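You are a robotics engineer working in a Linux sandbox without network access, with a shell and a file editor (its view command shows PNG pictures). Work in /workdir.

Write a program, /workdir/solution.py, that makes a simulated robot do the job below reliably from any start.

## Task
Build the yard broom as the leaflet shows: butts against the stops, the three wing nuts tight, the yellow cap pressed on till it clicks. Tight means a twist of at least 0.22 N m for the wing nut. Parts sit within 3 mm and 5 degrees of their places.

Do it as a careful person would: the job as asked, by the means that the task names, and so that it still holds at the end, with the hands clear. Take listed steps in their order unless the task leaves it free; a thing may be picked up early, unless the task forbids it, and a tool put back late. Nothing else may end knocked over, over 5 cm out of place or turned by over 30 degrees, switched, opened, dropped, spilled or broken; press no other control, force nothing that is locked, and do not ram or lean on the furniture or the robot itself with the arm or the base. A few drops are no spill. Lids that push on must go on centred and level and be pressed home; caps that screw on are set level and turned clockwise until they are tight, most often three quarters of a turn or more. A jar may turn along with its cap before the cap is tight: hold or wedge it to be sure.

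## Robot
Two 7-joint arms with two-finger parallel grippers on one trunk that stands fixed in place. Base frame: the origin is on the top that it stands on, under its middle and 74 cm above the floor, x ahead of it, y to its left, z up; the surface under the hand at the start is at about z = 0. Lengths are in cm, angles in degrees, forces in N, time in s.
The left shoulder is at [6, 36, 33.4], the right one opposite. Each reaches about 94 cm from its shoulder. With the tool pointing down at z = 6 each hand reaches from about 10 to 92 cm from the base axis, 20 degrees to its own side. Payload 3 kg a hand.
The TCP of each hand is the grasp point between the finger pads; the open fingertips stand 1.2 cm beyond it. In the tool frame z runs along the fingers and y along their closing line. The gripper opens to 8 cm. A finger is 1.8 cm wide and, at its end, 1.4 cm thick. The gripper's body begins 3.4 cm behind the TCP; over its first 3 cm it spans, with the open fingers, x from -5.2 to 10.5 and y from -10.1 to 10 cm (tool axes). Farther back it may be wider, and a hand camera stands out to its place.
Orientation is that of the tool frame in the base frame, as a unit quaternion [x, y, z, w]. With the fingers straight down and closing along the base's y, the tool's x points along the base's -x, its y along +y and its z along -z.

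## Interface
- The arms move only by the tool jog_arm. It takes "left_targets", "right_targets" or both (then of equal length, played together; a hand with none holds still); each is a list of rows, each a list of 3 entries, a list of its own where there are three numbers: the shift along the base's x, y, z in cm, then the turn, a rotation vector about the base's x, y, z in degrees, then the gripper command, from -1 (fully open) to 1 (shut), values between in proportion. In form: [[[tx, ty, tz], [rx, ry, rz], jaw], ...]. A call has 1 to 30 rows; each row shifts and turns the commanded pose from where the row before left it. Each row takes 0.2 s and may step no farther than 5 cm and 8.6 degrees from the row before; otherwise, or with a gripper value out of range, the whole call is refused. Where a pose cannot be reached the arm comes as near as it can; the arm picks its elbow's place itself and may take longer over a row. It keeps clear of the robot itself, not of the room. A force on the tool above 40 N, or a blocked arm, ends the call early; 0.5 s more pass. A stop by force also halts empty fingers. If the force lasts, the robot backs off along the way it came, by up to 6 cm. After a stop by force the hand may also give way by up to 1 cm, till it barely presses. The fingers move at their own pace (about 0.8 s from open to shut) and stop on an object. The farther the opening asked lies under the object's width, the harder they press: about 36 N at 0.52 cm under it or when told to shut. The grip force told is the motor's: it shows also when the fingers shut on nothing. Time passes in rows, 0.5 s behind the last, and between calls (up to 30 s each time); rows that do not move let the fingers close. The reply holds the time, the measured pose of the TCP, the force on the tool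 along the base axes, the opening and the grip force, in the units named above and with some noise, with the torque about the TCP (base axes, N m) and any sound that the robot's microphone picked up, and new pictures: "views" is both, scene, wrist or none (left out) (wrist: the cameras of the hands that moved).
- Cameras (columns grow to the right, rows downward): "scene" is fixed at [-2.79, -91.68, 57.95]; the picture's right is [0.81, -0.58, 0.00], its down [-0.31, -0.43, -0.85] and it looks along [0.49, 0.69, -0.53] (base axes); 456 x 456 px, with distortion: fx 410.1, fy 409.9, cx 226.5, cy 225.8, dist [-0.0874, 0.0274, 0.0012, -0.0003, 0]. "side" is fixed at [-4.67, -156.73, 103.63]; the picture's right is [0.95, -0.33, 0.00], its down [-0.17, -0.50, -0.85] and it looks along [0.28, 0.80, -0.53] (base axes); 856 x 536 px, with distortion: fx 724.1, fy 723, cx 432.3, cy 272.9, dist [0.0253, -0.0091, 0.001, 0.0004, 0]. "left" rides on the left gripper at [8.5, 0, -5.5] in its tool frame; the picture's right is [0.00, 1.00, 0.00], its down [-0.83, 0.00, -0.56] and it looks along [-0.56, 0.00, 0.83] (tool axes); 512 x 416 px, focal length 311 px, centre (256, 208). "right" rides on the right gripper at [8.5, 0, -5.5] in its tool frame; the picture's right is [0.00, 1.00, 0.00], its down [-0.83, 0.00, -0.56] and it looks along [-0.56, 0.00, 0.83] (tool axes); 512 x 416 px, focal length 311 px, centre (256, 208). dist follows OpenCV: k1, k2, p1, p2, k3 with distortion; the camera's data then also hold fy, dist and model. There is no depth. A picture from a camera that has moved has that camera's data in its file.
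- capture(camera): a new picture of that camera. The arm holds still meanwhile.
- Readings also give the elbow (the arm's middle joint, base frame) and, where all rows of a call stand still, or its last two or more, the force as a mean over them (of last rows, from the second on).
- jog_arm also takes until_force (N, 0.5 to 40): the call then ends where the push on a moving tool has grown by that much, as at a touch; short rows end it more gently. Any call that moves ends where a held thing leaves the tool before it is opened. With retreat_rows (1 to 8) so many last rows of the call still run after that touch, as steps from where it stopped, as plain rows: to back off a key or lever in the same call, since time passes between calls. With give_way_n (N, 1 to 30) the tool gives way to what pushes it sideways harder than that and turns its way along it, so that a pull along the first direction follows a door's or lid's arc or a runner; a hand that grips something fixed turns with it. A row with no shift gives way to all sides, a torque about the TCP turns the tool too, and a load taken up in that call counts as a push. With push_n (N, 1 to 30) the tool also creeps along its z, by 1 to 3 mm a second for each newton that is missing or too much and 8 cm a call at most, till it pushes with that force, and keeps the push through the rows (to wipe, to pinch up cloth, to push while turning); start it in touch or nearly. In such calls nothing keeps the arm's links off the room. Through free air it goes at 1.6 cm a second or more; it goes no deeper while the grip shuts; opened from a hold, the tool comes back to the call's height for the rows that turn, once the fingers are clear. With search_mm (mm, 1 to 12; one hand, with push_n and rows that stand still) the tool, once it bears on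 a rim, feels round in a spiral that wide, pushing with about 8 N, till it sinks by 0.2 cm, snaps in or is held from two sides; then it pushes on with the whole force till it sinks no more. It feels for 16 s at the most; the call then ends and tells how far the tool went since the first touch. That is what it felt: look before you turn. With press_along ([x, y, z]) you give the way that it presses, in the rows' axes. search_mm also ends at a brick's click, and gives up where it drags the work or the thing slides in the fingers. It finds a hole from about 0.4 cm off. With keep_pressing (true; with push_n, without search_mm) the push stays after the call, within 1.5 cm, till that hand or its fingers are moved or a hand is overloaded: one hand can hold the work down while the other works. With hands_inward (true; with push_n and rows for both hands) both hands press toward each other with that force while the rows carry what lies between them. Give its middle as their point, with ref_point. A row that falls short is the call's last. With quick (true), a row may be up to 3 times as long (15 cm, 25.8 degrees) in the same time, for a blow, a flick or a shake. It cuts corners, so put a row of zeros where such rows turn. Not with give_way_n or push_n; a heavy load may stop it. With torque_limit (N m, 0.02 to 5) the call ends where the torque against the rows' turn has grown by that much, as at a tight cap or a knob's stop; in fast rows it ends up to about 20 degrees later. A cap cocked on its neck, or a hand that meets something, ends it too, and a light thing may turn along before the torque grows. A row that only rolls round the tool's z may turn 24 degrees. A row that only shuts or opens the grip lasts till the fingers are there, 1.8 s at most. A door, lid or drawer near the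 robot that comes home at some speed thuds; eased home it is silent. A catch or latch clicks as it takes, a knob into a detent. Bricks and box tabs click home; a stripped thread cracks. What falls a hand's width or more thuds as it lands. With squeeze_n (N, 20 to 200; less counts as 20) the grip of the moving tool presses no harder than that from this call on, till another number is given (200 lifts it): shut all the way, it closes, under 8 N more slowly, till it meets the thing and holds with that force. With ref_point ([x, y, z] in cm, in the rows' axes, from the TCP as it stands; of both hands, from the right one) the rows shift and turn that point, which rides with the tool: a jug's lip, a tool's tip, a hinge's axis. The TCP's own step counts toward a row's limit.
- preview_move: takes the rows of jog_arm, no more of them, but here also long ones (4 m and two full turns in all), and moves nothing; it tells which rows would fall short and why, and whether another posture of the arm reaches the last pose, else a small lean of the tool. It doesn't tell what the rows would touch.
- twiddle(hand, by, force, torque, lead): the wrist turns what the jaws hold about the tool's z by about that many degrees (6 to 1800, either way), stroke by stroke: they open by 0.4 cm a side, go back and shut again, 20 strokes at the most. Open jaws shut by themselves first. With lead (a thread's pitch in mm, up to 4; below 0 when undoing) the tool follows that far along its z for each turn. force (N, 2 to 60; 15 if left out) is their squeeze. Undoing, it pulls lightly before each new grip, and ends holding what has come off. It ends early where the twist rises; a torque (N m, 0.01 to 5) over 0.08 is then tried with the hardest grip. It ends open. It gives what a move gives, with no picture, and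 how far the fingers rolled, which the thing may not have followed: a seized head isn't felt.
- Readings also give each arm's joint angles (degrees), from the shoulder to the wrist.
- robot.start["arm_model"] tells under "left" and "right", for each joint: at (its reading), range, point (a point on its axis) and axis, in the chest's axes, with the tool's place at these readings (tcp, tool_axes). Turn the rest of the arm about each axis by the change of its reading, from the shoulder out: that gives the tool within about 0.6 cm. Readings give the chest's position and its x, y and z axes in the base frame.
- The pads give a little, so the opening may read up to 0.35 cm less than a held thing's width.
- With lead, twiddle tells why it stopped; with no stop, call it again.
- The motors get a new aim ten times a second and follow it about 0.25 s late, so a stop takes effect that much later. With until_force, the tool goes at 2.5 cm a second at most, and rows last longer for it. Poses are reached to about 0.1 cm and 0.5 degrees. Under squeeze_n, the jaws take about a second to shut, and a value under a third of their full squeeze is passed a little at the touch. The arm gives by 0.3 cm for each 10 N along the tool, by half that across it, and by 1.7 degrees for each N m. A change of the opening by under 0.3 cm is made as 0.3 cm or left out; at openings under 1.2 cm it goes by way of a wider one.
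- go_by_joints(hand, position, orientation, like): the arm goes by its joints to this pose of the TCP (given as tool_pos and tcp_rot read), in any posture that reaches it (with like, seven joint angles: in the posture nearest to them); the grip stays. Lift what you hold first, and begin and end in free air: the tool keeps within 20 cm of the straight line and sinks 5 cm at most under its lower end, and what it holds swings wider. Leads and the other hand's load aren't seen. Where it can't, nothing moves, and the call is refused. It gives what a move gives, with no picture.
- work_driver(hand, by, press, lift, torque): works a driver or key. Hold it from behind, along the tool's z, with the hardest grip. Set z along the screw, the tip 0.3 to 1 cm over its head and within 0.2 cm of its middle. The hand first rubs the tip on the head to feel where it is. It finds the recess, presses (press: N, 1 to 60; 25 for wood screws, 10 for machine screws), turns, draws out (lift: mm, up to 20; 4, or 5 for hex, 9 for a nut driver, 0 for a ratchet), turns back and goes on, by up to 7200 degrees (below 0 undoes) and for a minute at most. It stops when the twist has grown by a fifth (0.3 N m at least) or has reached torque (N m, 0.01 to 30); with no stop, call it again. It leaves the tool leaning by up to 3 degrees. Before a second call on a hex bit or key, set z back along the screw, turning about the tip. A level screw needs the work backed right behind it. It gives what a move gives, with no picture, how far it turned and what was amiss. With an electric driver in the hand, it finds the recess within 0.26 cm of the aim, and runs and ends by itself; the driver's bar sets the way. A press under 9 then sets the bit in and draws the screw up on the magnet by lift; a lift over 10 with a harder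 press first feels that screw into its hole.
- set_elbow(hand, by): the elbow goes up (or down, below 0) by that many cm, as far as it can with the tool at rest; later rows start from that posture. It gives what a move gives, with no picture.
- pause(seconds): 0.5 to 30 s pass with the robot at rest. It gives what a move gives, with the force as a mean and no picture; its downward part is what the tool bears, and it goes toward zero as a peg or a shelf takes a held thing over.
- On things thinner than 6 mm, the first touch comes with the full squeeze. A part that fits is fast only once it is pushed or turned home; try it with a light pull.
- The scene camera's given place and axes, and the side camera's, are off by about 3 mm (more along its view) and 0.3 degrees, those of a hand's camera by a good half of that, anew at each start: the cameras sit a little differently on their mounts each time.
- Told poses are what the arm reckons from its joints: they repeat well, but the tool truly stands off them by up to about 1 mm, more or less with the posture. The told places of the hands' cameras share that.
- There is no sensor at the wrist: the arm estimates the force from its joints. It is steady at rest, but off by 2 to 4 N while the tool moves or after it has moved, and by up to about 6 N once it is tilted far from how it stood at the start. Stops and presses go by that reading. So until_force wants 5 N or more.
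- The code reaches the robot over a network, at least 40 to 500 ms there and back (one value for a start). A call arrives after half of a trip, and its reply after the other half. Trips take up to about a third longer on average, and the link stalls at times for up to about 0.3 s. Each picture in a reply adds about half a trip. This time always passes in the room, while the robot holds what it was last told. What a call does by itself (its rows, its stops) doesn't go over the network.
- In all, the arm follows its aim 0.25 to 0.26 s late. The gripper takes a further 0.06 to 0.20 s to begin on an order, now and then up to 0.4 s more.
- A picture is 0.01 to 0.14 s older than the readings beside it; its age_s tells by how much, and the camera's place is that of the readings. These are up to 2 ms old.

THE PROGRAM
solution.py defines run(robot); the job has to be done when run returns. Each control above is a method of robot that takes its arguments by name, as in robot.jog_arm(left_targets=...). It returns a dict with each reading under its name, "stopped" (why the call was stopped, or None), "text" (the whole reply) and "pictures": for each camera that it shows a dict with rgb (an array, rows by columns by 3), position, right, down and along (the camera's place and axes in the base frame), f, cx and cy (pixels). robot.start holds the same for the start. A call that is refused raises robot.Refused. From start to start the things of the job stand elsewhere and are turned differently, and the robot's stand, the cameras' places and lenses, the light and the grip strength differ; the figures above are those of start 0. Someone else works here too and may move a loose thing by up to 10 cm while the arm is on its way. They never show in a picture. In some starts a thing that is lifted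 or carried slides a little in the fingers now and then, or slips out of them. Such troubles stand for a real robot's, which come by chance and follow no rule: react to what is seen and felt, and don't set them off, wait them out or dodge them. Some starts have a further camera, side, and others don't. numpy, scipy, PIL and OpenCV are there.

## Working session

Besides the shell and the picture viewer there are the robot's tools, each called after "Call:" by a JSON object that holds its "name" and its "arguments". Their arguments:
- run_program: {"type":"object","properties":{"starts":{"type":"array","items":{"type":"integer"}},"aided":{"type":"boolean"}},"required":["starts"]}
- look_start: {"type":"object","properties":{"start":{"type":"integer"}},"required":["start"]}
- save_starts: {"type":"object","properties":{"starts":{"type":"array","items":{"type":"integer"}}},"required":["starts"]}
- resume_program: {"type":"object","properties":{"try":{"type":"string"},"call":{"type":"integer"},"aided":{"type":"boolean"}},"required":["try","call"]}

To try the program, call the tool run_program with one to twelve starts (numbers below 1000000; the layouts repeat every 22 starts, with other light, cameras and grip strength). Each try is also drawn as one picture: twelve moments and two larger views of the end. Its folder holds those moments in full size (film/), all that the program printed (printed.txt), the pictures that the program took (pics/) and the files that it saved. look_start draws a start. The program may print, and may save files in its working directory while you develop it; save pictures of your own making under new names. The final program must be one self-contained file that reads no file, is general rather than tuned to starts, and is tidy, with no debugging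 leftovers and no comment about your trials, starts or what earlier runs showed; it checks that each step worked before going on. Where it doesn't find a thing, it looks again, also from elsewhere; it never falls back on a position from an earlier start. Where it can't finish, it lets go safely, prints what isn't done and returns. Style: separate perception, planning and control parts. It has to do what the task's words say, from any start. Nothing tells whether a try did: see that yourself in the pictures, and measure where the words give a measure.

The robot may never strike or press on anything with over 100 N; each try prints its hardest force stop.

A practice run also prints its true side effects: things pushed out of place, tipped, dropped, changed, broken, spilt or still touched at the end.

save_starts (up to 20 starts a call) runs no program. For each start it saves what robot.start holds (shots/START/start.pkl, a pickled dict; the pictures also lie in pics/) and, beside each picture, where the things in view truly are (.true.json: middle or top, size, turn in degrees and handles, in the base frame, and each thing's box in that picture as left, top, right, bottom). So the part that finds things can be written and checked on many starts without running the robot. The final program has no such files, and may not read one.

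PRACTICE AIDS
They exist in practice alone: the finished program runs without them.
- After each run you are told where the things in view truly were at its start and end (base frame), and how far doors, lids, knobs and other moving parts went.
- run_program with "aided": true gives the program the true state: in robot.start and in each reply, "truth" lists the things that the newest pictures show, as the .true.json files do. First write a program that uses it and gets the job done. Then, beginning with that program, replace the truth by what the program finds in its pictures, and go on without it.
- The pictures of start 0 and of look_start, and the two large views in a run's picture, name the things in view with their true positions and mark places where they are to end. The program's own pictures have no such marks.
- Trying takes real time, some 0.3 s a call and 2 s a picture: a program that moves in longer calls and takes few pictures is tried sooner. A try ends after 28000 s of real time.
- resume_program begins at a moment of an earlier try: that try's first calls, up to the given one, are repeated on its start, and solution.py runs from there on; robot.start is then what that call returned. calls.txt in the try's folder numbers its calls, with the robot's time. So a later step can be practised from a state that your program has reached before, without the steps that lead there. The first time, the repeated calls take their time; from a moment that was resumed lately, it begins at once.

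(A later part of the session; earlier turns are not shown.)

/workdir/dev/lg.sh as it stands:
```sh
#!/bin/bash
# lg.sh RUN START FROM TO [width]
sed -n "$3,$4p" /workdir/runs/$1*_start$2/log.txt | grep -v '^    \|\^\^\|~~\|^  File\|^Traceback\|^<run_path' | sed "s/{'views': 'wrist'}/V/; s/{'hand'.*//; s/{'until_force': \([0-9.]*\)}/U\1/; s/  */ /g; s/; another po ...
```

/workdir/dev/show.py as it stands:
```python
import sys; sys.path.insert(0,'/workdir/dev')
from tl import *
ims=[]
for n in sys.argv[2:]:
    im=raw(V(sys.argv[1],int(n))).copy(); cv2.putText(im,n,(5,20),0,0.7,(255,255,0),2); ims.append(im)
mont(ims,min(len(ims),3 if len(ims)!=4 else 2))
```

```bash
cd /workdir && cat src/p30*
```

```text
TABLE = np.array([(-6.0, -85.0), (84.0, 100.0)])
# How far a fit may stray, in shift and turn, by what the thing lies on.
ON_TABLE, RAISED, FALLEN = (1, 1, 0.02, 0, 0, 4), (1, 1, 0.2, 0.7, 0.7, 4), (1, 1, 0.5, 3, 3, 4)
FINE = (4, 3, 2, 1.5)
BUNDLE_REST = Pose(BUTT_RADIUS * EZ, turn(-1.0 * EY))


class TopView:
    """Pictures laid together as if seen from straight above, true at the height z."""

    def __init__(self, views, z, step=0.4):
        corners = np.vstack([view.on_level([(0, 0), (511, 0), (0, 415), (511, 415)], 0.0) for view in views])
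        low, high = np.clip([corners[:, :2].min(0), corners[:, :2].max(0)], *TABLE)
        xs, ys = (np.arange(a, b + 2 * step, step) for a, b in zip(low, high))
        self.views, self.step = views, step
        self.points = np.stack(np.meshgrid(xs, ys, [z]), -1)[:, :, 0]
        self.pixels = [view.project(self.points) for view in views]
        self.shown = np.array([view.shows(pixels) for view, pixels in zip(views, self.pixels)])

    def mean(self, image_of):
        """Per cell, the mean over the views that show it; zero where none does."""
        values = [view.sample(np.float32(image_of(view)), pixels) for view, pixels in zip(self.views, self.pixels)]
        return np.float32((values * self.shown).sum(0) / np.maximum(self.shown.sum(0), 1))

    def evidence(self, colour):
        return self.mean(lambda view: 2.0 * view.mask(colour) - 1)

    def peaks(self, scores, least, apart, most=16):
        """The cells with the highest scores, best first, none closer to another than apart."""
        scores, found = scores.copy(), []
        while scores.max() > least and len(found) < most:
            cell = np.unravel_index(np.argmax(scores), scores.shape)
            found.append(cell)
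            scores[np.linalg.norm(self.points - self.points[cell], axis=-1) < apart] = -1
        return found

    def matches(self, stencil, yaws, least, apart):
        """Poses where a stencil fits. It lists (colour, polygon of that colour, polygon of its surround)."""
        size = int(max(np.linalg.norm(outer, axis=1).max() for _, _, outer in stencil) / self.step) + 1
        maps = [self.evidence(colour) for colour, _, _ in stencil]
        best, best_yaw = np.full((2, *maps[0].shape), -1.0)
        for yaw in yaws:
            scores, to_cells = 0, turn(yaw * EZ)[:2, :2].T / self.step
            for evidence, (_, *polygons) in zip(maps, stencil):
                inner, outer = (cv2.fillPoly(np.zeros((2 * size + 1, 2 * size + 1), np.float32),
                                             [np.int32(16 * (corners @ to_cells + size))], 1.0, shift=4)
                                for corners in polygons)
                ring = outer * (1 - inner)
                kernel = (inner / inner.sum() - ring / ring.sum()) / (2 * len(stencil))
                scores = scores + cv2.filter2D(evidence, -1, kernel, borderType=cv2.BORDER_CONSTANT)
            best_yaw[scores > best] = yaw
            best = np.maximum(best, scores)
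        return [Pose(self.points[cell], turn(best_yaw[cell] * EZ)) for cell in self.peaks(best, least, apart)]


def good(fits, share):
    """The poses of the fits that meet this share of their edges, best first."""
    return [fit.pose for fit in sorted(fits, key=lambda fit: -fit.share) if fit.share > share]


def half_turned(pose, length=0.0):
    """The pose end for end, of a thing that reaches this far along its x."""
    return pose @ Pose.flat(length, 0, 0, 180)


def is_upright(pose, axis):
    return pose.R[2, axis] > 0.7


def standing(point, yaw=0.0):
    """The pose of a grip or cap that stands on its mouth."""
    return Pose(point, turn(yaw * EZ) @ turn(-90 * EY))


def lying_nut(middle, yaw, roll=0.0):
    """The pose of a nut on its side, with its thread along yaw."""
    return Pose(middle, turn(yaw * EZ) @ turn(90 * EY) @ turn((90 + roll) * EZ)) @ Pose(-0.95 * EZ)


def fit_fallen(shape, guess, views, middle):
    """The best fit, with its height and tilt left free, of a thing that may lie on top of others."""
    centre = guess(middle)
    toward = views[-1].eye.p - centre
    lifts = np.outer((0.0, 1.0, 2.0, 3.2), toward / toward[2])
    return max((fit_pose(shape, guess.shifted(lift), views, FALLEN, (12, 8, 5, 3, 2, 1.5), Pose(centre + lift, guess.R))
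                for lift in lifts), key=lambda fit: fit.share)


def fit_lying(shape, guess, views, middle=(0, 0, 0), slack=ON_TABLE):
    """The fit of a thing that lies flat or else, where that fits far better, on top of other things."""
    flat = fit_pose(shape, guess, views, slack)
    if flat.share > 0.65 or len(views) > 3:
        return flat
    return max(flat, fit_fallen(shape, guess, views, middle), key=lambda fit: fit.share + 0.12 * (fit is flat))


def within(corners, points):
    """Which of these points lie in a convex polygon whose corners run anticlockwise."""
    sides, offsets = np.roll(corners, -1, axis=0) - corners, np.asarray(points)[..., None, :2] - corners
    return np.all(sides[:, 0] * offsets[..., 1] > sides[:, 1] * offsets[..., 0], axis=-1)


def share_of(colour, points, views):
    """The share of these points that the views show in this colour."""
    votes = np.concatenate([view.sample(view.mask(colour), view.project(points))[view.shows(view.project(points))]
                            for view in views])
    return float(votes.mean()) if len(votes) else 0.0


def has_ribs(pose, views):
    """Tell a shell from a cover by how much the picture varies where the ribs are."""
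    spots = pose([(x, side * y, 1.2) for x in np.arange(-6.6, -1, 0.4) for y in np.arange(6.6, 9, 0.1)
                  for side in (1, -1)])
    slopes = [0.0]
    for view in views:
        pixels = view.project(spots)
        slope = np.linalg.norm(view.sample(gradient(view, "light", 1.0), pixels), axis=-1)
        slopes.extend((slope / (view.sample(view.cue("light"), pixels) + 1))[view.shows(pixels)])
    return np.median(slopes) > 0.021


def find_plates(views, ribbed):
    stencil = [("blue", OUTLINE * 0.97, OUTLINE * (1.3, 1.2))]
    fits = [fit_lying(shell_shape if ribbed else cover_shape, guess.shifted(-SHELL_FLOOR * EZ), views)
            for guess in TopView(views, SHELL_FLOOR).matches(stencil, range(0, 360, 6), 0.5, 14)]
    return [pose for pose in good(fits, 0.3) if has_ribs(pose, views) == ribbed]


def find_shells(views):
    return find_plates(views, True)


def find_covers(views):
    return find_plates(views, False)


def find_trays(views):
    """The tray shows as the strip of light wood beside the bar."""
    stencil = [("warm", rectangle(3.0, 13.3), rectangle(4.8, 15.0))]
    fits = [best_fit(tray_shape, [pose @ Pose((1.6, 0, -TRAY_TOP)) for pose in (strip, half_turned(strip))],
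                     views, ON_TABLE)
            for strip in TopView(views, TRAY_TOP).matches(stencil, range(0, 180, 4), 0.45, 10)[:5]]
    wood = np.array([(x, y, TRAY_TOP) for x in (-4.3, -0.5, 0.5) for y in range(-12, 13)])
    return [pose for pose in good(fits, 0.4)
            if share_of("warm", pose(wood), views) - share_of("brown", pose(wood), views) > 0.45][:1]


def find_bars(views):
    """The bar shows as a strip that lacks the colour of the tray, or is lighter than the table."""
    fits = []
    for colour, z in (("plain", BAR_ON_TRAY[2]), ("pale", BAR_THICK), ("pale", BAR_ON_TRAY[2])):
        stencil = [(colour, rectangle(1.1, 11.6), rectangle(2.6, 13.0))]
        fits += [fit_lying(bar_shape, guess, views, slack=(1, 1, 0.3, 0, 0, 4))
                 for guess in TopView(views, z).matches(stencil, range(0, 180, 3), 0.35, 8)[:4]]
    return good(fits, 0.65)[:1]


def on_its_tie(fit, views):
    """A fit of a bundle slid along to where the tie shows, for the sticks look alike all along."""
    xs = np.arange(-1.0, 22.0, 0.1)
    ridge, green = fit.pose([[(x, y, 0.9) for y in (-0.4, 0, 0.4)] for x in xs]), 0
    for view in views:
        green = green + view.sample(np.float32(view.mask("green")), view.project(ridge)).mean(1) * view.shows(view.project(ridge[:, 1]))
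    green = ndimage.uniform_filter1d(green, 17)
    if green.max() < 0.3:
        hidden = not any(view.shows(view.project(fit.pose([(x, 0, 1.0) for x in TIE]))).all() for view in views)
        return fit._replace(share=fit.share * hidden)
    off = xs[np.argmax(green)] - np.mean(TIE)
    return fit if abs(off) < 0.6 else fit._replace(pose=fit.pose @ Pose(off * EX))


def find_bundles(views):
    tie = np.mean(TIE)
    body = np.array([(0, -0.8), (11, -0.8), (35, -1.3), (35, 1.3), (11, 0.8), (0, 0.8)]) - (tie, 0)
    stencil = [("green", rectangle(0.7, 0.8), rectangle(2.0, 1.0)),
               ("warm", body, rectangle(19.0, 2.0, (BUNDLE_LENGTH / 2 - tie, 0)))]
    rest = Pose((-tie, 0, -1.4)) @ BUNDLE_REST
    return good([on_its_tie(fit_lying(bundle_shape, guess @ rest, views, tie * EX, (1, 0.5, 0.02, 0, 0, 2)), views)
                 for guess in TopView(views, 1.4).matches(stencil, range(0, 360, 3), 0.4, 1.8)], 0.35)


def find_handles(views):
    stencil = [("brown", rectangle(16.3, 0.9), rectangle(18.0, 2.6))]
    guesses = [guess @ Pose(-HANDLE_LENGTH / 2 * EX)
               for guess in TopView(views, HANDLE_RADIUS).matches(stencil, range(0, 180, 3), 0.4, 6)[:4]]
    guesses += [half_turned(guess, HANDLE_LENGTH) for guess in guesses]
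    fits = [fit_lying(handle_shape, guess, views, HANDLE_LENGTH / 2 * EX) for guess in guesses]
    return good([fit._replace(share=0.75 * fit.share + 0.25 * fit.ends) for fit in fits], 0.48)[:1]


def grip_contrast(pose, views):
    """How much darker a grip at this pose is than what lies beside it, as a logarithm."""
    contrasts = []
    for view in views:
        side = eye_axes(pose.p, pose.R[:, 0], view.eye.p)[1]
        pixels = view.project(pose(np.outer(np.arange(1, 11), EX)) + np.outer((-0.8, 0, 0.8, -2.1, 2.1), side)[:, None])
        shades = np.log(view.sample(view.cue("light"), pixels) + 6)[:, view.shows(pixels).all(0)]
        contrasts.extend(shades[3:].mean(0) - np.median(shades[:3], axis=0))
    return np.median(contrasts) if contrasts else 0.0


def find_grips(views):
    """A standing grip is dark at every height over one spot; a lying one is a dark strip."""
    layers, fits = [TopView(views, z) for z in (GRIP_RADIUS, 4.0, 6.5, 9.5)], []
    for colour in ("black", "dusky"):
        top, dark = layers[0], sum(layer.evidence(colour) for layer in layers) / len(layers)
        guesses = [standing(top.points[cell] * (1, 1, 0))
                   for cell in top.peaks(cv2.blur(dark, (5, 5)) - cv2.blur(dark, (17, 17)), 0.4, 3.0, 10)]
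        guesses += [guess @ Pose(-GRIP_LENGTH / 2 * EX) for guess in
                    top.matches([(colour, rectangle(5.3, 1.2), rectangle(7.0, 3.0))], range(0, 180, 4), 0.45, 6)[:6]]
        for guess in guesses:
            guess, = search_pose(grip_shape, [guess], views, level_shifts(1.2, 0.2), 2.0)
            fits.append(fit_pose(grip_shape, guess, views, (0.02, 1, 1, 0, 0, 0)) if is_upright(guess, 0)
                        else fit_lying(grip_shape, guess, views, GRIP_LENGTH / 2 * EX))
    return good([fit._replace(share=0.55 * fit.share + 0.25 * fit.ends + 0.3 * min(grip_contrast(fit.pose, views), 0.7))
                 for fit in fits], 0.6)[:1]


def cap_overlap(pose, views):
    """How well a cap's body is filled with yellow, less the yellow that even its loop leaves out."""
    body = np.vstack([arc(x * EX, CAP_RADIUS, 16, "", e1=EY, e2=EZ).points for x in (0, CAP_BODY)])
    loop = np.vstack([arc(3.3 * EX, 1.0, 12, "", e2=across).points for across in (EY, EZ)])
    scores = []
    for view in views:
        if view.shows(view.project(pose(body))).all():
            inside, allowed, near = (view.outline(pose(points)) for points in (body, loop, body * 3 - (2.3, 0, 0)))
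            yellow = view.mask("yellow")
            scores.append(((yellow & inside).sum() - (yellow & near & ~(inside | allowed)).sum()) / inside.sum())
    return np.mean(scores) if scores else 0.0


def find_caps(views):
    top, fits = TopView(views, CAP_RADIUS, 0.25), []
    for cell in top.peaks(cv2.blur(top.evidence("yellow"), (9, 9)), 0.3, 5.0, 4):
        middle = top.points[cell]
        tries = [fit_pose(cap_shape, standing(middle * (1, 1, 0)), views, (0.02, 0.5, 0.5, 0, 0, 0))]
        tries += [fit_pose(cap_shape, Pose(middle, turn(yaw * EZ)) @ Pose(-1.4 * EX), views, (0.5, 0.5, 0.02, 0, 0, 15))
                  for yaw in range(0, 360, 30)]
        fits.append(max(tries, key=lambda fit: fit.share + 3 * cap_overlap(fit.pose, views)))
    return good(fits, 0.5)[:1]


def specks(view):
    """How much a picture varies both ways, round each pixel that has no colour."""
    shade = cv2.GaussianBlur(np.log(view.cue("light") + 15), (0, 0), 1.0)
    across, down = cv2.Scharr(shade, -1, 1, 0) / 32, cv2.Scharr(shade, -1, 0, 1) / 32
    coloured = view.mask("blue") | view.mask("green") | view.mask("yellow")
    grey = cv2.erode(view.clear & ~coloured, np.ones((5, 5))) * cv2.dilate(view.mask("plain"), np.ones((3, 3)))
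    spread = 0.8 * view.focal / view.eye.p[2]
    a, b, c = (cv2.GaussianBlur(product * grey, (0, 0), spread) for product in (across ** 2, across * down, down ** 2))
    return np.sqrt(np.maximum((a + c) / 2 - np.hypot((a - c) / 2, b), 0) * spread / 6)


def find_specks(views, vacant):
    """Spots where small metal parts may lie, the likeliest first; vacant tells which points count."""
    top = TopView(views, 1.0, 0.3)
    scores = top.mean(specks)
    likely = scores > 0.012
    scores[likely] *= vacant(top.points[likely])
    scores *= scores >= cv2.dilate(scores, np.ones((7, 7)))
    return [top.points[cell] for cell in top.peaks(scores, 0.012, 2.5, 8)]


def find_blots(views, cover):
    """Spots where something that is not blue lies on the cover, which is at this pose."""
    top = TopView(views, cover.p[2] + COVER_THICK + 0.3, 0.2)
    scores = cv2.blur(np.float32((top.evidence("blue") < 0) & within(OUTLINE * 0.98, cover.inv()(top.points))), (7, 7))
    return [top.points[cell] for cell in top.peaks(scores, 0.45, 2.0, 6)]


def likeness(shape, fit, core, views):
    """A fit of a metal part, its share weighed by how well the edges' directions agree and its core is grey."""
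    agreement = np.mean([edge_scores(shape, fit.pose, view, [(0, 0, 0)], 1.5)[0] for view in views])
    return fit._replace(share=(fit.share + agreement) / 2 * share_of("plain", fit.pose(core), views))


def fit_nut(spot, floor, views):
    """The best fit of a nut that stands or lies near this spot, on a floor of this height."""
    upright = [Pose.flat(*spot[:2], floor, yaw) for yaw in range(0, 180, 6)]
    lying = [lying_nut((*spot[:2], floor + BOSS_RADIUS), yaw, roll) for yaw in range(0, 360, 15) for roll in (-16, 0, 16)]
    core = [(side * x, y, z) for side in (1, -1) for x, y, z in
            ((0.35, 0.35, 0.85), (0.35, -0.35, 0.85), (0.9, 0, 0.8), (1.1, 0, 1.1), (1.3, 0, 1.4), (1.3, 0, 1.7))]
    return max((likeness(nut_shape, fit_pose(nut_shape, guess, views, slack, FINE), core, views)
                for poses, slack in ((upright, (0.2, 0.2, 0.02, 0, 0, 6)), (lying, (0.2, 0.05, 0.2, 2, 6, 8)))
                for guess in search_pose(nut_shape, poses, views, level_shifts(1.4, 0.1), keep=4)),
               key=lambda fit: fit.share)


def fit_washer(spot, floor, views):
    """The best fit of a washer near this spot: on a floor of this height, on a rest of the tray, or leaning."""
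    flat = [Pose((*spot[:2], z)) for z in (floor + WASHER_THICK, max(floor + WASHER_THICK, WASHERS_ON_TRAY[0][2]))]
    tilted = [Pose((*spot[:2], floor + 0.15 + np.sin(np.radians(tilt))), turn(yaw * EZ) @ turn(tilt * EY))
              for tilt in (22, 40) for yaw in range(0, 360, 30)]
    core, best = arc((0, 0, 0), 0.75, 12, "").points, Fit(flat[0], 0.0, 0.0)
    for poses, slack in ((flat, (0.3, 0.3, 0.02, 0, 0, 0)), (tilted, (0.3, 0.3, 0.1, 6, 6, 0))):
        for guess in search_pose(washer_shape, poses, views, level_shifts(1.4, 0.1), keep=2) if best.share < 0.62 else ():
            fit = likeness(washer_shape, fit_pose(washer_shape, guess, views, slack, FINE), core, views)
            best = max(best, fit, key=lambda fit: fit.share)
    return best


def fit_from_above(shape, point, view):
    """The best fit of a small round shape near this point."""
    guesses = search_pose(shape, [Pose(point)], [view], level_shifts(0.8, 0.05), 2.0)
    return best_fit(shape, guesses, [view], (0.2, 0.2, 0.3, 0, 0, 0), reaches=FINE)


def butt_gap(pose, view):
    """How far a bundle lies from this pose against the stop; None if it does not show in that groove."""
    gaps = np.arange(-2.0, 5.0, 0.05)
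    ridge = pose([[(x, y, 0.8) for y in (-0.3, 0, 0.3)] for x in gaps])
    wood = view.sample(np.float32(view.mask("warm")), view.project(ridge)).mean(1)
    butt = gaps[np.argmax(np.cumsum((wood - 0.5)[::-1])[::-1])]
    fit = fit_pose(bundle_shape, pose @ Pose(butt * EX), [view], (0.2, 0.3, 0.05, 0, 0.2, 1), (6, 4, 3, 2, 1.5))
    gap, aside, _ = pose.inv()(fit.pose.p)
    return gap if fit.share > 0.3 and abs(aside) < 0.4 and -0.3 < gap < 4.0 else None


def fit_spigot(handle, view):
    """The best fit of the handle, which can have swung about its stud, to a view of its end."""
    guesses = search_pose(spigot_shape, [handle], [view], level_shifts(1.5, 0.05) @ handle.R.T * (1, 1, 0), 2.0)
    end = fit_pose(spigot_shape, guesses[0], [view], (0.3, 0.3, 0.15, 0, 0, 0), (9, 6, 4, 3, 2, 1.5))
    tip, along = end.pose(HANDLE_LENGTH * EX), unit(end.pose(HANDLE_LENGTH * EX) - handle.p)
    return end._replace(pose=Pose(tip, swing(handle.R[:, 0], along) @ handle.R) @ Pose(-HANDLE_LENGTH * EX))


def fit_on_handle(shape, seat, view):
    """The best fit of a grip or cap that has been started on the handle, and is to go on to this seat."""
    guesses = search_pose(shape, [seat], [view], np.outer(np.arange(-0.5, 12.5, 0.1), seat.R[:, 0]), 2.0)
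    return best_fit(shape, guesses, [view], (0.3, 0.3, 0.1, 0, 0, 1))


def wing_yaw(point, view):
    """The heading of the wings of a nut that stands at this point."""
    guesses = search_pose(nut_shape, [Pose(point, turn(yaw * EZ)) for yaw in range(0, 180, 4)], [view],
                          level_shifts(0.1, 0.1), keep=3)
    return best_fit(nut_shape, guesses, [view], (0.1, 0.1, 0.1, 0, 0, 4), reaches=FINE).pose.yaw


def find_leaflets(views):
    """The leaflet stands beyond the parts: first the line of its foot, then its place along that."""
    top = TopView(views, 0.0)
    feet = top.matches([("pale", rectangle(1.0, 15.0, (1.0, 0)), rectangle(2.0, 15.0))], range(-20, 21, 2), 0.25, 12)
    fits = []
    for foot in [foot for foot in feet if foot.p[0] > 45][:3]:
        foot = fit_pose(leaflet_shape, foot, views, (1, 0, 0, 0, 0, 3)).pose
        foot, = search_pose(leaflet_shape, [foot], views, np.outer(np.arange(-25, 25, 0.2), foot.R[:, 1]), 2.0)
        fits.append(fit_pose(leaflet_shape, foot, views, ON_TABLE))
    return good(fits, 0.35)[:1]


def find_wall(views, beyond):
    """The y at which the table ends on the left: where the pictures grow lighter all along x."""
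    top = TopView(views, 0.0)
    rise = top.mean(lambda view: np.roll(view.cue("light"), -4, 1) / (np.roll(view.cue("light"), 4, 1) + 1) - 1)
    xs, ys = top.points[0, :, 0], top.points[:, 0, 1]
    rise = np.abs(np.median(rise[:, (xs > 25) & (xs < 75)], axis=1)) * (ys > beyond)
    return ys[np.argmax(rise)] - 1.5 if rise.max() > 0.08 else beyond + 6.0
```

```bash
cd /workdir && bash dev/lg.sh 040 40 1190 1310 170
```

```text
 #771 1370.8 R1 [ 26.53 -60.48 42.06] [-49.8 -0. 0.4] F[ 0.4 -0.2 1.5] Mz-0.05 w7.99 e-1 
 #772 1371.6 R1 [ 26.53 -60.48 42.06] [-49.8 -0. 0.4] F[ 0.4 -0.2 1.5] Mz-0.05 w7.99 e-1 
NEXT wing nut left aside [ 58.41 34.24 1.3 -75.65 -0. 0. ] [ 57.85 27.47 1.34 -105.65 -0. 0. ] (58.24,28.87,0.76 y-15.6 t-8.6,81.4)
 #774 1380.0 L25 [58.36 34.21 8.18] [-75.7 0.1 0.1] F[-0.5 2.5 0.9] Mz0.08 w4.65 e2 
 #775 1380.8 L1 [58.35 34.21 8.18] [-75.6 0.2 -0. ] F[-0.5 2.4 0.9] Mz0.08 w4.65 e2 V 
refit wing nut (58.05,35.65,0.72 y14.4 t-8.6,81.4) -> (58.04,35.59,0.71 y13.4 t2.0,87.9) 0.75 0.68
TROUBLE the wing nut does not lie as it did
 #776 1383.1 L1 [58.35 34.21 8.18] [-75.6 0.2 -0. ] F[-0.6 2.4 1. ] Mz0.06 w4.65 e2 
 #777 1384.2 L1 [58.35 34.2 8.18] [-75.6 0.2 -0. ] F[-0.5 2.4 1. ] Mz0.07 w5.84 e2 
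 #778 1385.6 L4 [58.28 34.28 15.19] [-75.6 0.2 -0. ] F[-1.2 -1.3 0.4] Mz0.02 w5.84 e2 
 #779 1386.4 R1 [ 26.53 -60.48 42.06] [-49.8 -0. 0.4] F[ 0.5 -0.2 1.5] Mz-0.05 w7.99 e-1 
 #780 1387.2 R1 [ 26.53 -60.48 42.06] [-49.8 -0. 0.4] F[ 0.3 -0.1 1.4] Mz-0.05 w7.99 e-1 
NEXT wing nut left aside [ 58.38 34.18 1.29 -76.62 -0. 0. ] [ 57.84 27.47 1.28 -106.62 -0. 0. ] (58.26,28.86,0.70 y-16.6 t2.0,87.9)
 #782 1391.2 L4 [58.42 34.28 8.27] [-76.6 -0. -0.2] F[0.9 0.5 1.9] Mz-0.04 w4.65 e3 
 #783 1392.0 L1 [58.41 34.3 8.29] [-76.6 -0. -0.2] F[1. 0.5 2. ] Mz-0.03 w4.65 e3 V 
refit wing nut (58.04,35.59,0.71 y13.4 t2.0,87.9) -> (58.06,35.62,0.70 y13.2 t1.3,88.7) 0.73 0.71
 #784 1394.5 L2 [58.4 34.3 4.23] [-77.1 -0.4 -0.8] F[1.1 1. 1.3] Mz0.11 w4.65 e3 
 #785 1396.9 L9 [58.38 34.34 1.32] [-77.1 -0.4 -0.6] F[0.3 0.3 3.1] Mz0.08 w4.62 e3 U8.0 
 #786 1398.3 L1 [58.37 34.35 1.31] [-77.1 -0.4 -0.6] F[0.4 0.5 1.7] Mz0.08 w0.0 e3 
width 0.0 expected 3.3979100816505334
TROUBLE the fingers missed the wing nut
 #787 1399.1 L1 [58.37 34.35 1.31] [-77.1 -0.4 -0.6] F[0.4 0.6 1.6] Mz0.08 w0.0 e3 
 #788 1400.1 L1 [58.37 34.35 1.3 ] [-77.1 -0.4 -0.6] F[0.3 0.6 1.7] Mz0.07 w1.19 e3 
 #789 1401.5 L4 [58.35 34.36 8.32] [-77.1 -0.4 -0.6] F[-0.7 0.2 0.4] Mz0.02 w1.19 e3 
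 #790 1402.2 R1 [ 26.53 -60.48 42.06] [-49.8 -0. 0.4] F[ 0.6 -0.3 1.8] Mz-0.07 w7.99 e-1 
 #791 1403.0 R1 [ 26.53 -60.48 42.06] [-49.8 -0. 0.4] F[ 0.7 -0.3 1.7] Mz-0.07 w7.99 e-1 
 #793 1406.0 L8 [63.07 31.14 15.95] [-37. -20.2 -0.1] F[0. 3.4 0.9] Mz0.12 w7.99 e1 
 #794 1406.8 L1 [63.07 31.15 15.94] [-37.1 -20.3 -0.1] F[-0.1 3.4 0.9] Mz0.12 w7.99 e1 V 
 #796 1408.5 L4 [60.44 34.78 8.93] [-36.9 -19.9 0.4] F[-1.2 1.6 0. ] Mz0.02 w7.99 e1 
 #797 1409.2 L1 [60.45 34.76 8.95] [-36.9 -19.9 0.4] F[-1.1 1.7 -0.1] Mz0.03 w7.99 e1 V 
speck [55.51 38.29 1. ] [('(54.74,38.73,0.00 y94.8 t0.0,0.0)', np.float64(0.27))]
 #799 1412.0 L4 [59.13 29.01 8.9 ] [-37. -19.7 -0.2] F[0.8 1.6 1.3] Mz0.09 w7.99 e1 
 #800 1412.8 L1 [59.12 29.05 8.87] [-37. -19.7 -0.3] F[0.8 1.5 1.4] Mz0.08 w7.99 e1 V 
speck [54.31 32.59 1. ] [('(54.84,33.88,-0.00 y81.9 t0.0,0.0)', np.float64(0.17)), ('(54.60,33.97,0.80 y90.6 t0.0,0.0)', np.float64(0.16))]
 #802 1419.8 L20 [58.81 30.32 8.91] [-176.7 -20.4 0. ] F[0. 0.1 0.3] Mz-0.07 w7.99 e5 
 #803 1420.5 L1 [58.78 30.33 8.9 ] [-176.9 -20.4 -0. ] F[-0.4 0.5 0.8] Mz-0.02 w7.99 e5 V 
speck [64.81 30.49 1. ] [('(66.97,31.18,0.70 y-90.1 t15.2,74.8)', np.float64(0.1))]
 #805 1423.3 L5 [51.04 28.45 8.97] [163.5 -19.9 0.2] F[ 1.1 0.6 -0.2] Mz0.12 w7.99 e4 
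 #806 1424.0 L1 [51.04 28.47 8.96] [163. -19.9 0.2] F[1.2 0.9 0.5] Mz-0.06 w7.99 e4 V 
speck [57.01 26.59 1. ] [('(56.95,27.10,0.74 y-4.8 t12.0,77.9)', np.float64(0.69))]
found wing nut (56.95,27.10,0.74 y-4.8 t12.0,77.9)
NEXT wing nut right aside [56.81 25.41 1.56 85.45 20. 0. ] [ 20.04 0.47 2.23 85.45 -48. -0. ] (20.03,0.35,0.36 y6.6 t4.7,22.5)
 #808 1433.8 L26 [31.33 54.47 35.68] [ 2.3 -3.4 -0.2] F[1.1 0.8 1.2] Mz-0.09 w7.99 e-3 
 #809 1435.8 L7 [26.52 60.66 41.99] [50.2 -0.4 0.3] F[ 0.3 0.5 -0.1] Mz-0.02 w7.99 e-3 
TROUBLE the right hand has no clear way
 #810 1439.2 L1 [26.53 60.65 41.99] [50.1 -0.4 0.3] F[ 0.4 0.4 -0.1] Mz-0.02 w7.99 e-3 
 #811 1440.0 L1 [26.53 60.65 41.99] [50.1 -0.4 0.3] F[ 0.3 0.5 -0.1] Mz-0.01 w7.99 e-3 
 #812 1441.2 R1 [ 26.54 -60.48 42.05] [-49.8 -0. 0.4] F[ 0.5 -0.7 0.7] Mz-0.06 w4.59 e-1 
 #813 1442.2 R1 [ 26.54 -60.48 42.05] [-49.8 -0. 0.4] F[ 0.5 -0.7 0.7] Mz-0.06 w5.81 e-1 
NEXT wing nut left aside [ 56.83 25.65 1.32 -94.55 -0. 0. ] [ 57.82 25.48 1.39 -109.55 -0. 0. ] (58.30,26.85,0.81 y-19.8 t12.0,77.9)
 #815 1449.9 L21 [56.75 25.62 8.35] [-94.5 -0.1 -0.3] F[-0.7 1.8 1.2] Mz0.06 w4.59 e5 
 #816 1451.4 go_by_joints L0 [56.76 25.65 8.34] [-94.4 -0.1 -0.5] F[-0.8 0.9 0.6] Mz-0.04 w4.59 e0 
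 #817 1452.2 L1 [56.75 25.61 8.34] [-94.4 -0.1 -0.5] F[-0.9 1.2 0.5] Mz-0.04 w4.59 e0 V 
refit wing nut (56.95,27.10,0.74 y-4.8 t12.0,77.9) -> (56.88,26.71,0.00 y-27.9 t0.0,0.0) 0.42 0.6
TROUBLE the wing nut is not where it was
```

```bash
cd /workdir && python3 dev/show.py 040_start40 775 783 806 817 && cp tmp/m.png tmp/m1.png
```

```text
(no output)
```

View /workdir/tmp/m1.png

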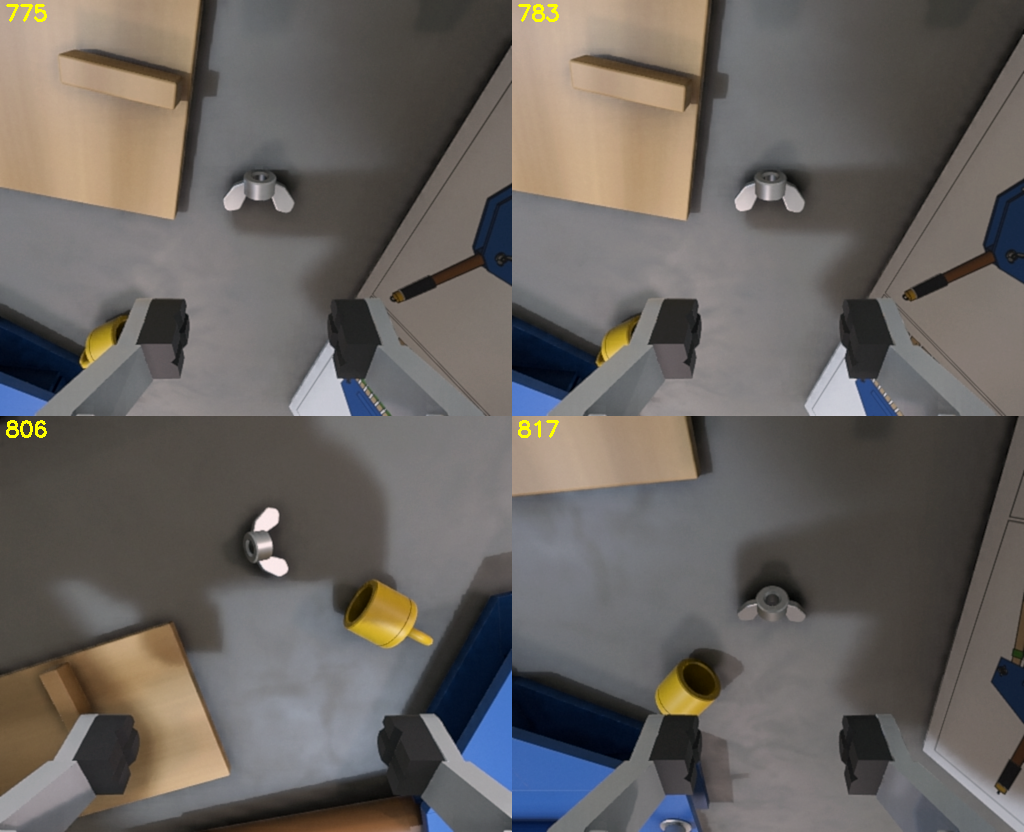

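```bash
cd /workdir && grep -n "TROUBLE\|^NEXT grip\|^NEXT cap\|^site\|^END" runs/040_start42/log.txt | cut -c1-170 | tail -28; bash dev/lg.sh 040 42 1440 1560 170 | grep -v "^ #[0-9]* [0-9.]* [LR]1 .*w[0-9.]* e-*[0-9]* $"
```

```text
150:site (40.00,18.00,0.00 y94.0 t0.0,0.0) 3.8 the bundle cannot be moved
183:site (42.00,24.00,0.00 y106.0 t0.0,0.0) 3.9 11.1
186:NEXT grip left aside [ 58.18  23.24   9.   -15.    26.     0.  ] [ 26.91  71.68   3.79  30.   -48.    -0.  ] (19.42,67.36,1.31 y30.0 t16.0,14.4)
207:TROUBLE the handle is not where it was
697:TROUBLE the wing nut does not lie as it did
727:TROUBLE the wing nut does not lie as it did
756:TROUBLE the wing nut does not lie as it did
785:TROUBLE the wing nut does not lie as it did
814:TROUBLE the wing nut does not lie as it did
843:TROUBLE the wing nut does not lie as it did
1012:TROUBLE the cover is not where it was
1119:TROUBLE the wing nut does not lie as it did
1378:NEXT grip left IN [23.96 70.43  1.57 29.7  -0.    0.  ] [39.6  52.25  1.75 90.1  -0.    0.  ] (39.61,46.25,1.65 y90.1 t0.0,0.0)
1469:TROUBLE the grip does not go home
1495:TROUBLE the cover is not where it was
1564:NEXT cap right aside [22.91 18.87  1.4   0.   -0.    0.  ] [20.    0.    1.48  0.   -0.    0.  ] (20.00,0.00,0.08 y0.0 t90.0,0.0)
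1582:NEXT cap right aside [ 19.98   0.16   1.68 240.    28.     0.  ] [ 18.    -0.52   1.98  90.   -45.     0.  ] (18.00,-2.13,1.49 y90.0 t17.0,55.9)
1602:NEXT cap left IN [  18.06   -0.94    1.55 -271.22   -0.      0.  ] [39.71 54.66  1.8  91.39 -0.    0.  ] (39.74,53.36,1.65 y91.4 t0.0,0.0)
1610:TROUBLE the right hand has no clear way
1643:TROUBLE the right arm was held up: out of reach
1668:TROUBLE the right arm was held up: out of reach
1693:TROUBLE the right arm was held up: out of reach
1718:TROUBLE the right arm was held up: out of reach
1743:TROUBLE the right arm was held up: out of reach
1768:TROUBLE the right arm was held up: out of reach
1793:TROUBLE the right arm was held up: out of reach
1818:TROUBLE the right arm was held up: out of reach
1881:END ['1 cap to fit'] cpu 180
 #951 1761.5 L1 [38.88 52.48 8.69] [91.5 -0.2 -0.4] F[-0.4 0.1 -1.4] Mz0.0 w4.56 e0 V
refit grip (39.08,46.25,1.62 y91.6 t-0.1,0.0) -> (39.19,45.29,1.62 y92.2 t-0.1,0.0) 0.51 0.26
 #952 1763.0 L2 [38.99 51.48 4.72] [92.3 0. 0.2] F[-2.1 0.1 -1.3] Mz0.09 w4.56 e1
 #953 1765.5 L9 [38.99 51.48 1.75] [92.3 0. 0.2] F[-0.4 -0.5 -1.7] Mz0.13 w4.56 e1 U8.0
 #954 1766.8 L1 [38.98 51.47 1.75] [92.3 0. 0.2] F[-0.3 -0.7 -1.4] Mz0.12 w2.86 e1
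width 2.86 expected 2.94
 #955 1768.8 L10 [39.04 50.52 1.77] [92.8 0.2 -0.2] F[-0.4 -0.2 -1.1] Mz-0.07 w2.86 e1 U30 stopped in row 6 (left hand): the force on the tool changed by as much as was a
 #956 1772.5 L16 [39.15 49.72 1.8 ] [92.4 0.1 -0.1] F[ 0.9 0.2 -1.7] Mz0.0 w2.86 e1 U30 stopped in row 15 (left hand): the force on the tool changed by as much as was ask
 #957 1775.6 L11 [39.25 49.08 1.81] [93.1 0.3 -0.3] F[-0.4 24.6 -2.2] Mz-0.16 w2.86 e0 U30
 #958 1777.0 L1 [39.21 48.22 1.75] [92.3 0.1 0.2] F[-1.1 -0.1 -2.1] Mz-0.04 w4.37 e1
 #959 1778.6 L4 [39.11 48.22 8.78] [92.3 0.1 0.1] F[ 0.1 -1.2 -1.2] Mz0.03 w4.37 e0
 #961 1781.5 L6 [40.66 60.07 11.9 ] [ 72.3 -20.1 -0.2] F[-0.7 -0.4 -1. ] Mz0.02 w7.97 e-1
 #962 1782.5 L1 [40.67 60.05 11.9 ] [ 72.3 -20.1 -0.2] F[-0.6 -0.4 -1. ] Mz0.01 w7.97 e-1 V
spigot (38.68,56.97,1.61 y91.7 t-0.1,0.0) -> (38.85,55.30,1.64 y91.4 t-0.0,0.0) 0.93 0.93 in head (-2.75,-0.10,1.65 y1.4 t-0.0,0.0)
on handle grip (2.48,-0.13,-0.00 y0.0 t0.0,-0.0) 0.4 0.08
 #964 1785.6 L6 [39.12 50.95 8.7 ] [91.5 0. 0.3] F[-0.1 -0.1 -0.9] Mz0.12 w4.57 e0
 #965 1786.6 L1 [39.13 50.96 8.71] [91.5 0. 0.3] F[-0.7 0.3 -2. ] Mz0.1 w4.57 e0 V
refit grip (39.25,44.79,1.65 y91.5 t-0.0,0.0) -> (39.42,43.56,1.64 y92.6 t-0.0,0.0) 0.46 0.26
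 #966 1788.0 L2 [39.2 49.74 4.76] [92.5 0.3 -0.2] F[-0.3 -0.4 -1.1] Mz0.14 w4.57 e0
 #967 1790.6 L9 [39.17 49.8 1.69] [92.5 0.3 -0.2] F[-1.7 0.6 0.3] Mz0.04 w4.57 e0 U8.0
 #968 1792.0 L1 [39.17 49.8 1.7 ] [92.5 0.2 -0.2] F[-1.9 1.9 0.3] Mz0.01 w2.87 e0
width 2.87 expected 2.94
 #969 1794.9 L11 [39.39 47.45 1.8 ] [93.4 0.6 -0.5] F[-0.9 36. -0.4] Mz0.03 w2.87 e-0 U37
 #970 1796.3 L1 [39.33 46.3 1.76] [92.9 0.3 -0.2] F[-2.2 1.3 -0.1] Mz-0.11 w4.37 e-0
 #971 1797.9 L4 [39.31 46.27 8.74] [92.9 0.3 -0.2] F[-0.3 -0.2 -2.3] Mz-0.04 w4.37 e-0
 #973 1801.5 L6 [40.88 58.34 11.92] [ 72.4 -20.3 -0.3] F[ 0.4 0.6 -1.4] Mz0.0 w7.97 e-1
 #974 1802.5 L1 [40.84 58.34 11.93] [ 72.4 -20.3 -0.3] F[-0.2 1. -1.6] Mz-0.04 w7.97 e-1 V
spigot (38.85,55.30,1.64 y91.4 t-0.0,0.0) -> (38.77,55.28,1.65 y91.6 t-0.0,0.0) 0.9 0.86 in head (-2.77,-0.11,1.65 y1.6 t-0.0,0.0)
on handle grip (2.24,-0.20,0.00 y0.3 t0.0,-0.0) 0.53 0.42
TROUBLE the grip does not go home
== checkpoint p25 at call 974
cpu 172
 #975 1803.7 L1 [40.84 58.34 11.93] [ 72.4 -20.3 -0.3] F[-0.1 0.8 -1.4] Mz-0.04 w7.97 e-1
 #976 1804.7 L1 [40.84 58.34 11.93] [ 72.4 -20.3 -0.3] F[-0.1 1.3 -1.7] Mz-0.05 w7.97 e-1
 #977 1806.3 L4 [41.2 59.7 18.72] [ 72.6 -20.2 -0.2] F[-0.3 0.4 -0.9] Mz0.0 w7.97 e-0
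 #978 1807.3 R1 [40.63 17.35 4.53] [-178.7 0.1 0.3] F[ 0.6 -1. 0.8] Mz0.09 w1.97 e-2
 #979 1808.5 R1 [40.64 17.35 4.53] [-178.7 0.1 0.3] F[ 1.2 -0.4 0.8] Mz-0.02 w3.18 e-2
 #980 1810.1 R4 [40.6 17.34 11.58] [-178.7 0.1 0.3] F[ 0.8 -0.2 -0.1] Mz-0.12 w3.18 e-2
 #982 1812.8 L8 [26.53 60.66 41.95] [49.9 -0. 0.3] F[-0.2 -0.4 -1.7] Mz0.02 w7.97 e5
 #984 1814.8 R3 [39.71 21.13 11.74] [179.9 -0.2 0.3] F[ 0.1 -0.1 -0.2] Mz0.02 w3.77 e-2
 #985 1815.7 R1 [39.7 21.14 11.75] [179.9 -0.2 0.2] F[ 0.1 -0.1 -0.1] Mz0.01 w3.77 e-2 V
refit cover (39.58,25.06,2.80 y90.0 t0.0,0.0) -> (40.55,25.10,2.72 y91.0 t0.0,-0.1) 0.17 0.14
TROUBLE the cover is not where it was
 #986 1817.7 L1 [26.55 60.74 41.96] [50.1 -0. 0.3] F[-1.1 -1.3 -2.7] Mz0.1 w7.97 e5
 #987 1818.6 L1 [26.56 60.73 41.95] [50.1 -0. 0.3] F[-1.3 -1.2 -2.6] Mz0.1 w7.97 e5
 #988 1819.6 R1 [39.7 21.14 11.75] [179.9 -0.2 0.2] F[ 0.1 -0.1 -0.1] Mz0.01 w3.77 e-2
 #989 1821.0 R1 [39.7 21.14 11.75] [179.9 -0.2 0.2] F[ 0.1 -0.1 -0.2] Mz0.02 w4.98 e-2
 #990 1822.7 R4 [39.68 21.16 18.81] [179.9 -0.2 0.2] F[ 0. -0.3 -0.1] Mz-0.01 w4.98 e-1
 #992 1829.3 R26 [ 28.39 -49.39 39.27] [-18.5 0.2 0. ] F[ 0.3 -0.5 -1. ] Mz-0.17 w4.98 e-10
 #993 1831.1 R5 [ 26.65 -60.55 42.03] [-50.1 -0.2 -0.1] F[ 0.6 -0.1 -0.6] Mz-0.03 w4.98 e-11
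 #995 1834.4 L11 [44.77 28.79 27.97] [ 30.2 -20.1 -0.1] F[-2. 0.8 0.5] Mz0.09 w7.97 e-2
 #996 1835.4 L1 [44.77 28.83 27.98] [ 30.2 -20.1 -0.1] F[-2. 0.7 0.2] Mz0.08 w7.97 e-2 V
refit cover (40.78,21.16,2.80 y93.0 t0.0,0.0) -> (40.63,21.13,2.77 y91.5 t0.1,-0.0) 0.9 0.95
 #998 1840.4 L11 [26.59 60.73 41.98] [49.8 0. 0.1] F[-0.2 -0.1 -1.4] Mz0.01 w7.97 e5
 #1000 1847.3 R26 [38.94 6.53 26.29] [150.1 0. 0.4] F[ 0.2 -1.1 -0.4] Mz-0.05 w3.77 e0
 #1001 1849.5 R7 [40.77 17.17 11.75] [-178.5 -0.2 -0.5] F[ 0.2 -0.3 -0.1] Mz0.0 w3.77 e-0
 #1002 1850.5 R1 [40.75 17.14 11.76] [-178.6 -0.2 -0.5] F[ 0.1 -0.1 -0.1] Mz0.02 w3.77 e-1 V
refit cover (40.63,21.13,2.80 y91.5 t0.0,0.0) -> (40.52,21.27,2.68 y91.4 t0.3,-0.2) 0.8 0.91
 #1003 1852.1 R2 [40.64 17.35 7.62] [-178.6 0.3 -0.1] F[-0.2 -0.2 0.6] Mz-0.06 w3.77 e-0
 #1004 1854.7 R9 [40.69 17.32 4.66] [-178.6 0.2 -0.1] F[ 1.1 -0.2 0.7] Mz-0.04 w3.77 e-0 U8.0
 #1005 1856.0 R1 [40.68 17.32 4.64] [-178.6 0.2 -0.1] F[1.9 0.5 0.7] Mz-0.1 w1.97 e-0
width 1.97 expected 2.0
 #1007 1859.2 L10 [43.14 53.22 11.9 ] [ 49.7 -20. 0.1] F[-1. 1.2 -1.3] Mz0.07 w7.97 e-1
 #1008 1860.2 L1 [43.14 53.25 11.92] [ 49.7 -20. 0.1] F[-1. 1.2 -1.3] Mz0.08 w7.97 e-0 V
spigot (38.98,51.47,1.65 y93.0 t-0.0,0.0) -> (37.47,50.43,1.65 y95.8 t-0.0,0.0) 0.02 0.0 in head (-3.69,-0.18,1.65 y4.4 t-0.0,0.0)
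on handle grip (3.79,-0.03,-0.05 y-0.0 t0.0,-0.0) 0.57 0.75
 #1010 1863.5 L8 [39.14 48.48 8.62] [93. -0.1 -0.1] F[0.5 1. 0.2] Mz-0.03 w4.57 e-0
 #1011 1864.5 L1 [39.15 48.49 8.63] [93. -0.1 -0.1] F[0.7 1. 0.2] Mz-0.02 w4.57 e-0 V
refit grip (39.49,42.27,1.60 y92.9 t-0.0,0.0) -> (39.49,42.69,1.59 y92.9 t-0.0,0.0) 0.57 0.33
 #1012 1865.8 L2 [39.13 48.89 4.73] [93. -0.2 0. ] F[-1.2 -0.3 -1.1] Mz0.03 w4.57 e-0
 #1013 1868.4 L9 [39.15 48.86 1.71] [93. -0.2 0. ] F[-0.9 0. -2.2] Mz0.02 w4.57 e-0 U8.0
 #1014 1869.9 L1 [39.15 48.85 1.71] [93. -0.2 0. ] F[-0.6 0. -2.2] Mz0.01 w2.86 e-0
width 2.86 expected 2.94
 #1015 1871.7 L14 [39.21 48.25 1.73] [93.3 -0.1 -0.2] F[-0.3 0.1 -1.7] Mz0.06 w2.86 e-0 U22 stopped in row 5 (left hand): the force on the tool changed by as much as was 
 #1016 1874.4 L28 [39.29 47.68 1.71] [93.3 -0.1 -0.6] F[-0.6 0.2 -0.9] Mz0.01 w2.86 e-0 U22 stopped in row 10 (left hand): the force on the tool changed by as much as was
 #1017 1877.4 L25 [39.37 47.09 1.7 ] [93.4 0.1 -0.4] F[-0.7 1.2 -0.6] Mz-0.03 w2.86 e-0 U22 stopped in row 11 (left hand): the force on the tool changed by as much as was
 #1018 1880.4 L21 [39.37 46.5 1.72] [93.2 -0. -0.3] F[ 0.2 0.7 -1.5] Mz0.1 w2.86 e-1 U22 stopped in row 11 (left hand): the force on the tool changed by as much as was as
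 #1019 1881.7 L1 [39.33 46.48 1.66] [92.8 -0. -0.3] F[-0.6 0.4 -2.1] Mz0.02 w4.35 e-1
 #1020 1883.4 L4 [39.24 46.49 8.68] [92.8 -0. -0.3] F[-1.3 -0.5 -1.5] Mz0.09 w4.35 e-0
 #1022 1886.6 L8 [42.77 53.47 11.89] [ 52.9 -20.4 0.2] F[-0.6 0.3 -0.8] Mz0.09 w7.96 e-1
 #1023 1887.6 L1 [42.8 53.47 11.93] [ 53. -20.1 0.1] F[-0.8 0.7 -0.7] Mz0.1 w7.96 e-1 V
spigot (38.98,51.47,1.65 y93.0 t-0.0,0.0) -> (38.94,52.82,1.65 y92.9 t-0.0,0.0) 0.93 0.86 in head (-1.41,-0.07,1.65 y1.5 t-0.0,0.0)
on handle grip (0.06,-0.15,-0.05 y0.6 t0.0,-0.0) 0.6 0.73
 #1024 1888.8 L1 [42.8 53.47 11.93] [ 53. -20.1 0.1] F[-1. 0.8 -0.8] Mz0.12 w7.96 e-1
 #1025 1889.8 L1 [42.8 53.47 11.93] [ 53. -20.1 0.1] F[-1. 0.9 -0.9] Mz0.11 w7.96 e-1
 #1026 1891.4 L4 [43.68 54.62 18.72] [ 53. -20.1 0.1] F[-0.6 1.3 -1.2] Mz0.03 w7.96 e-0
```

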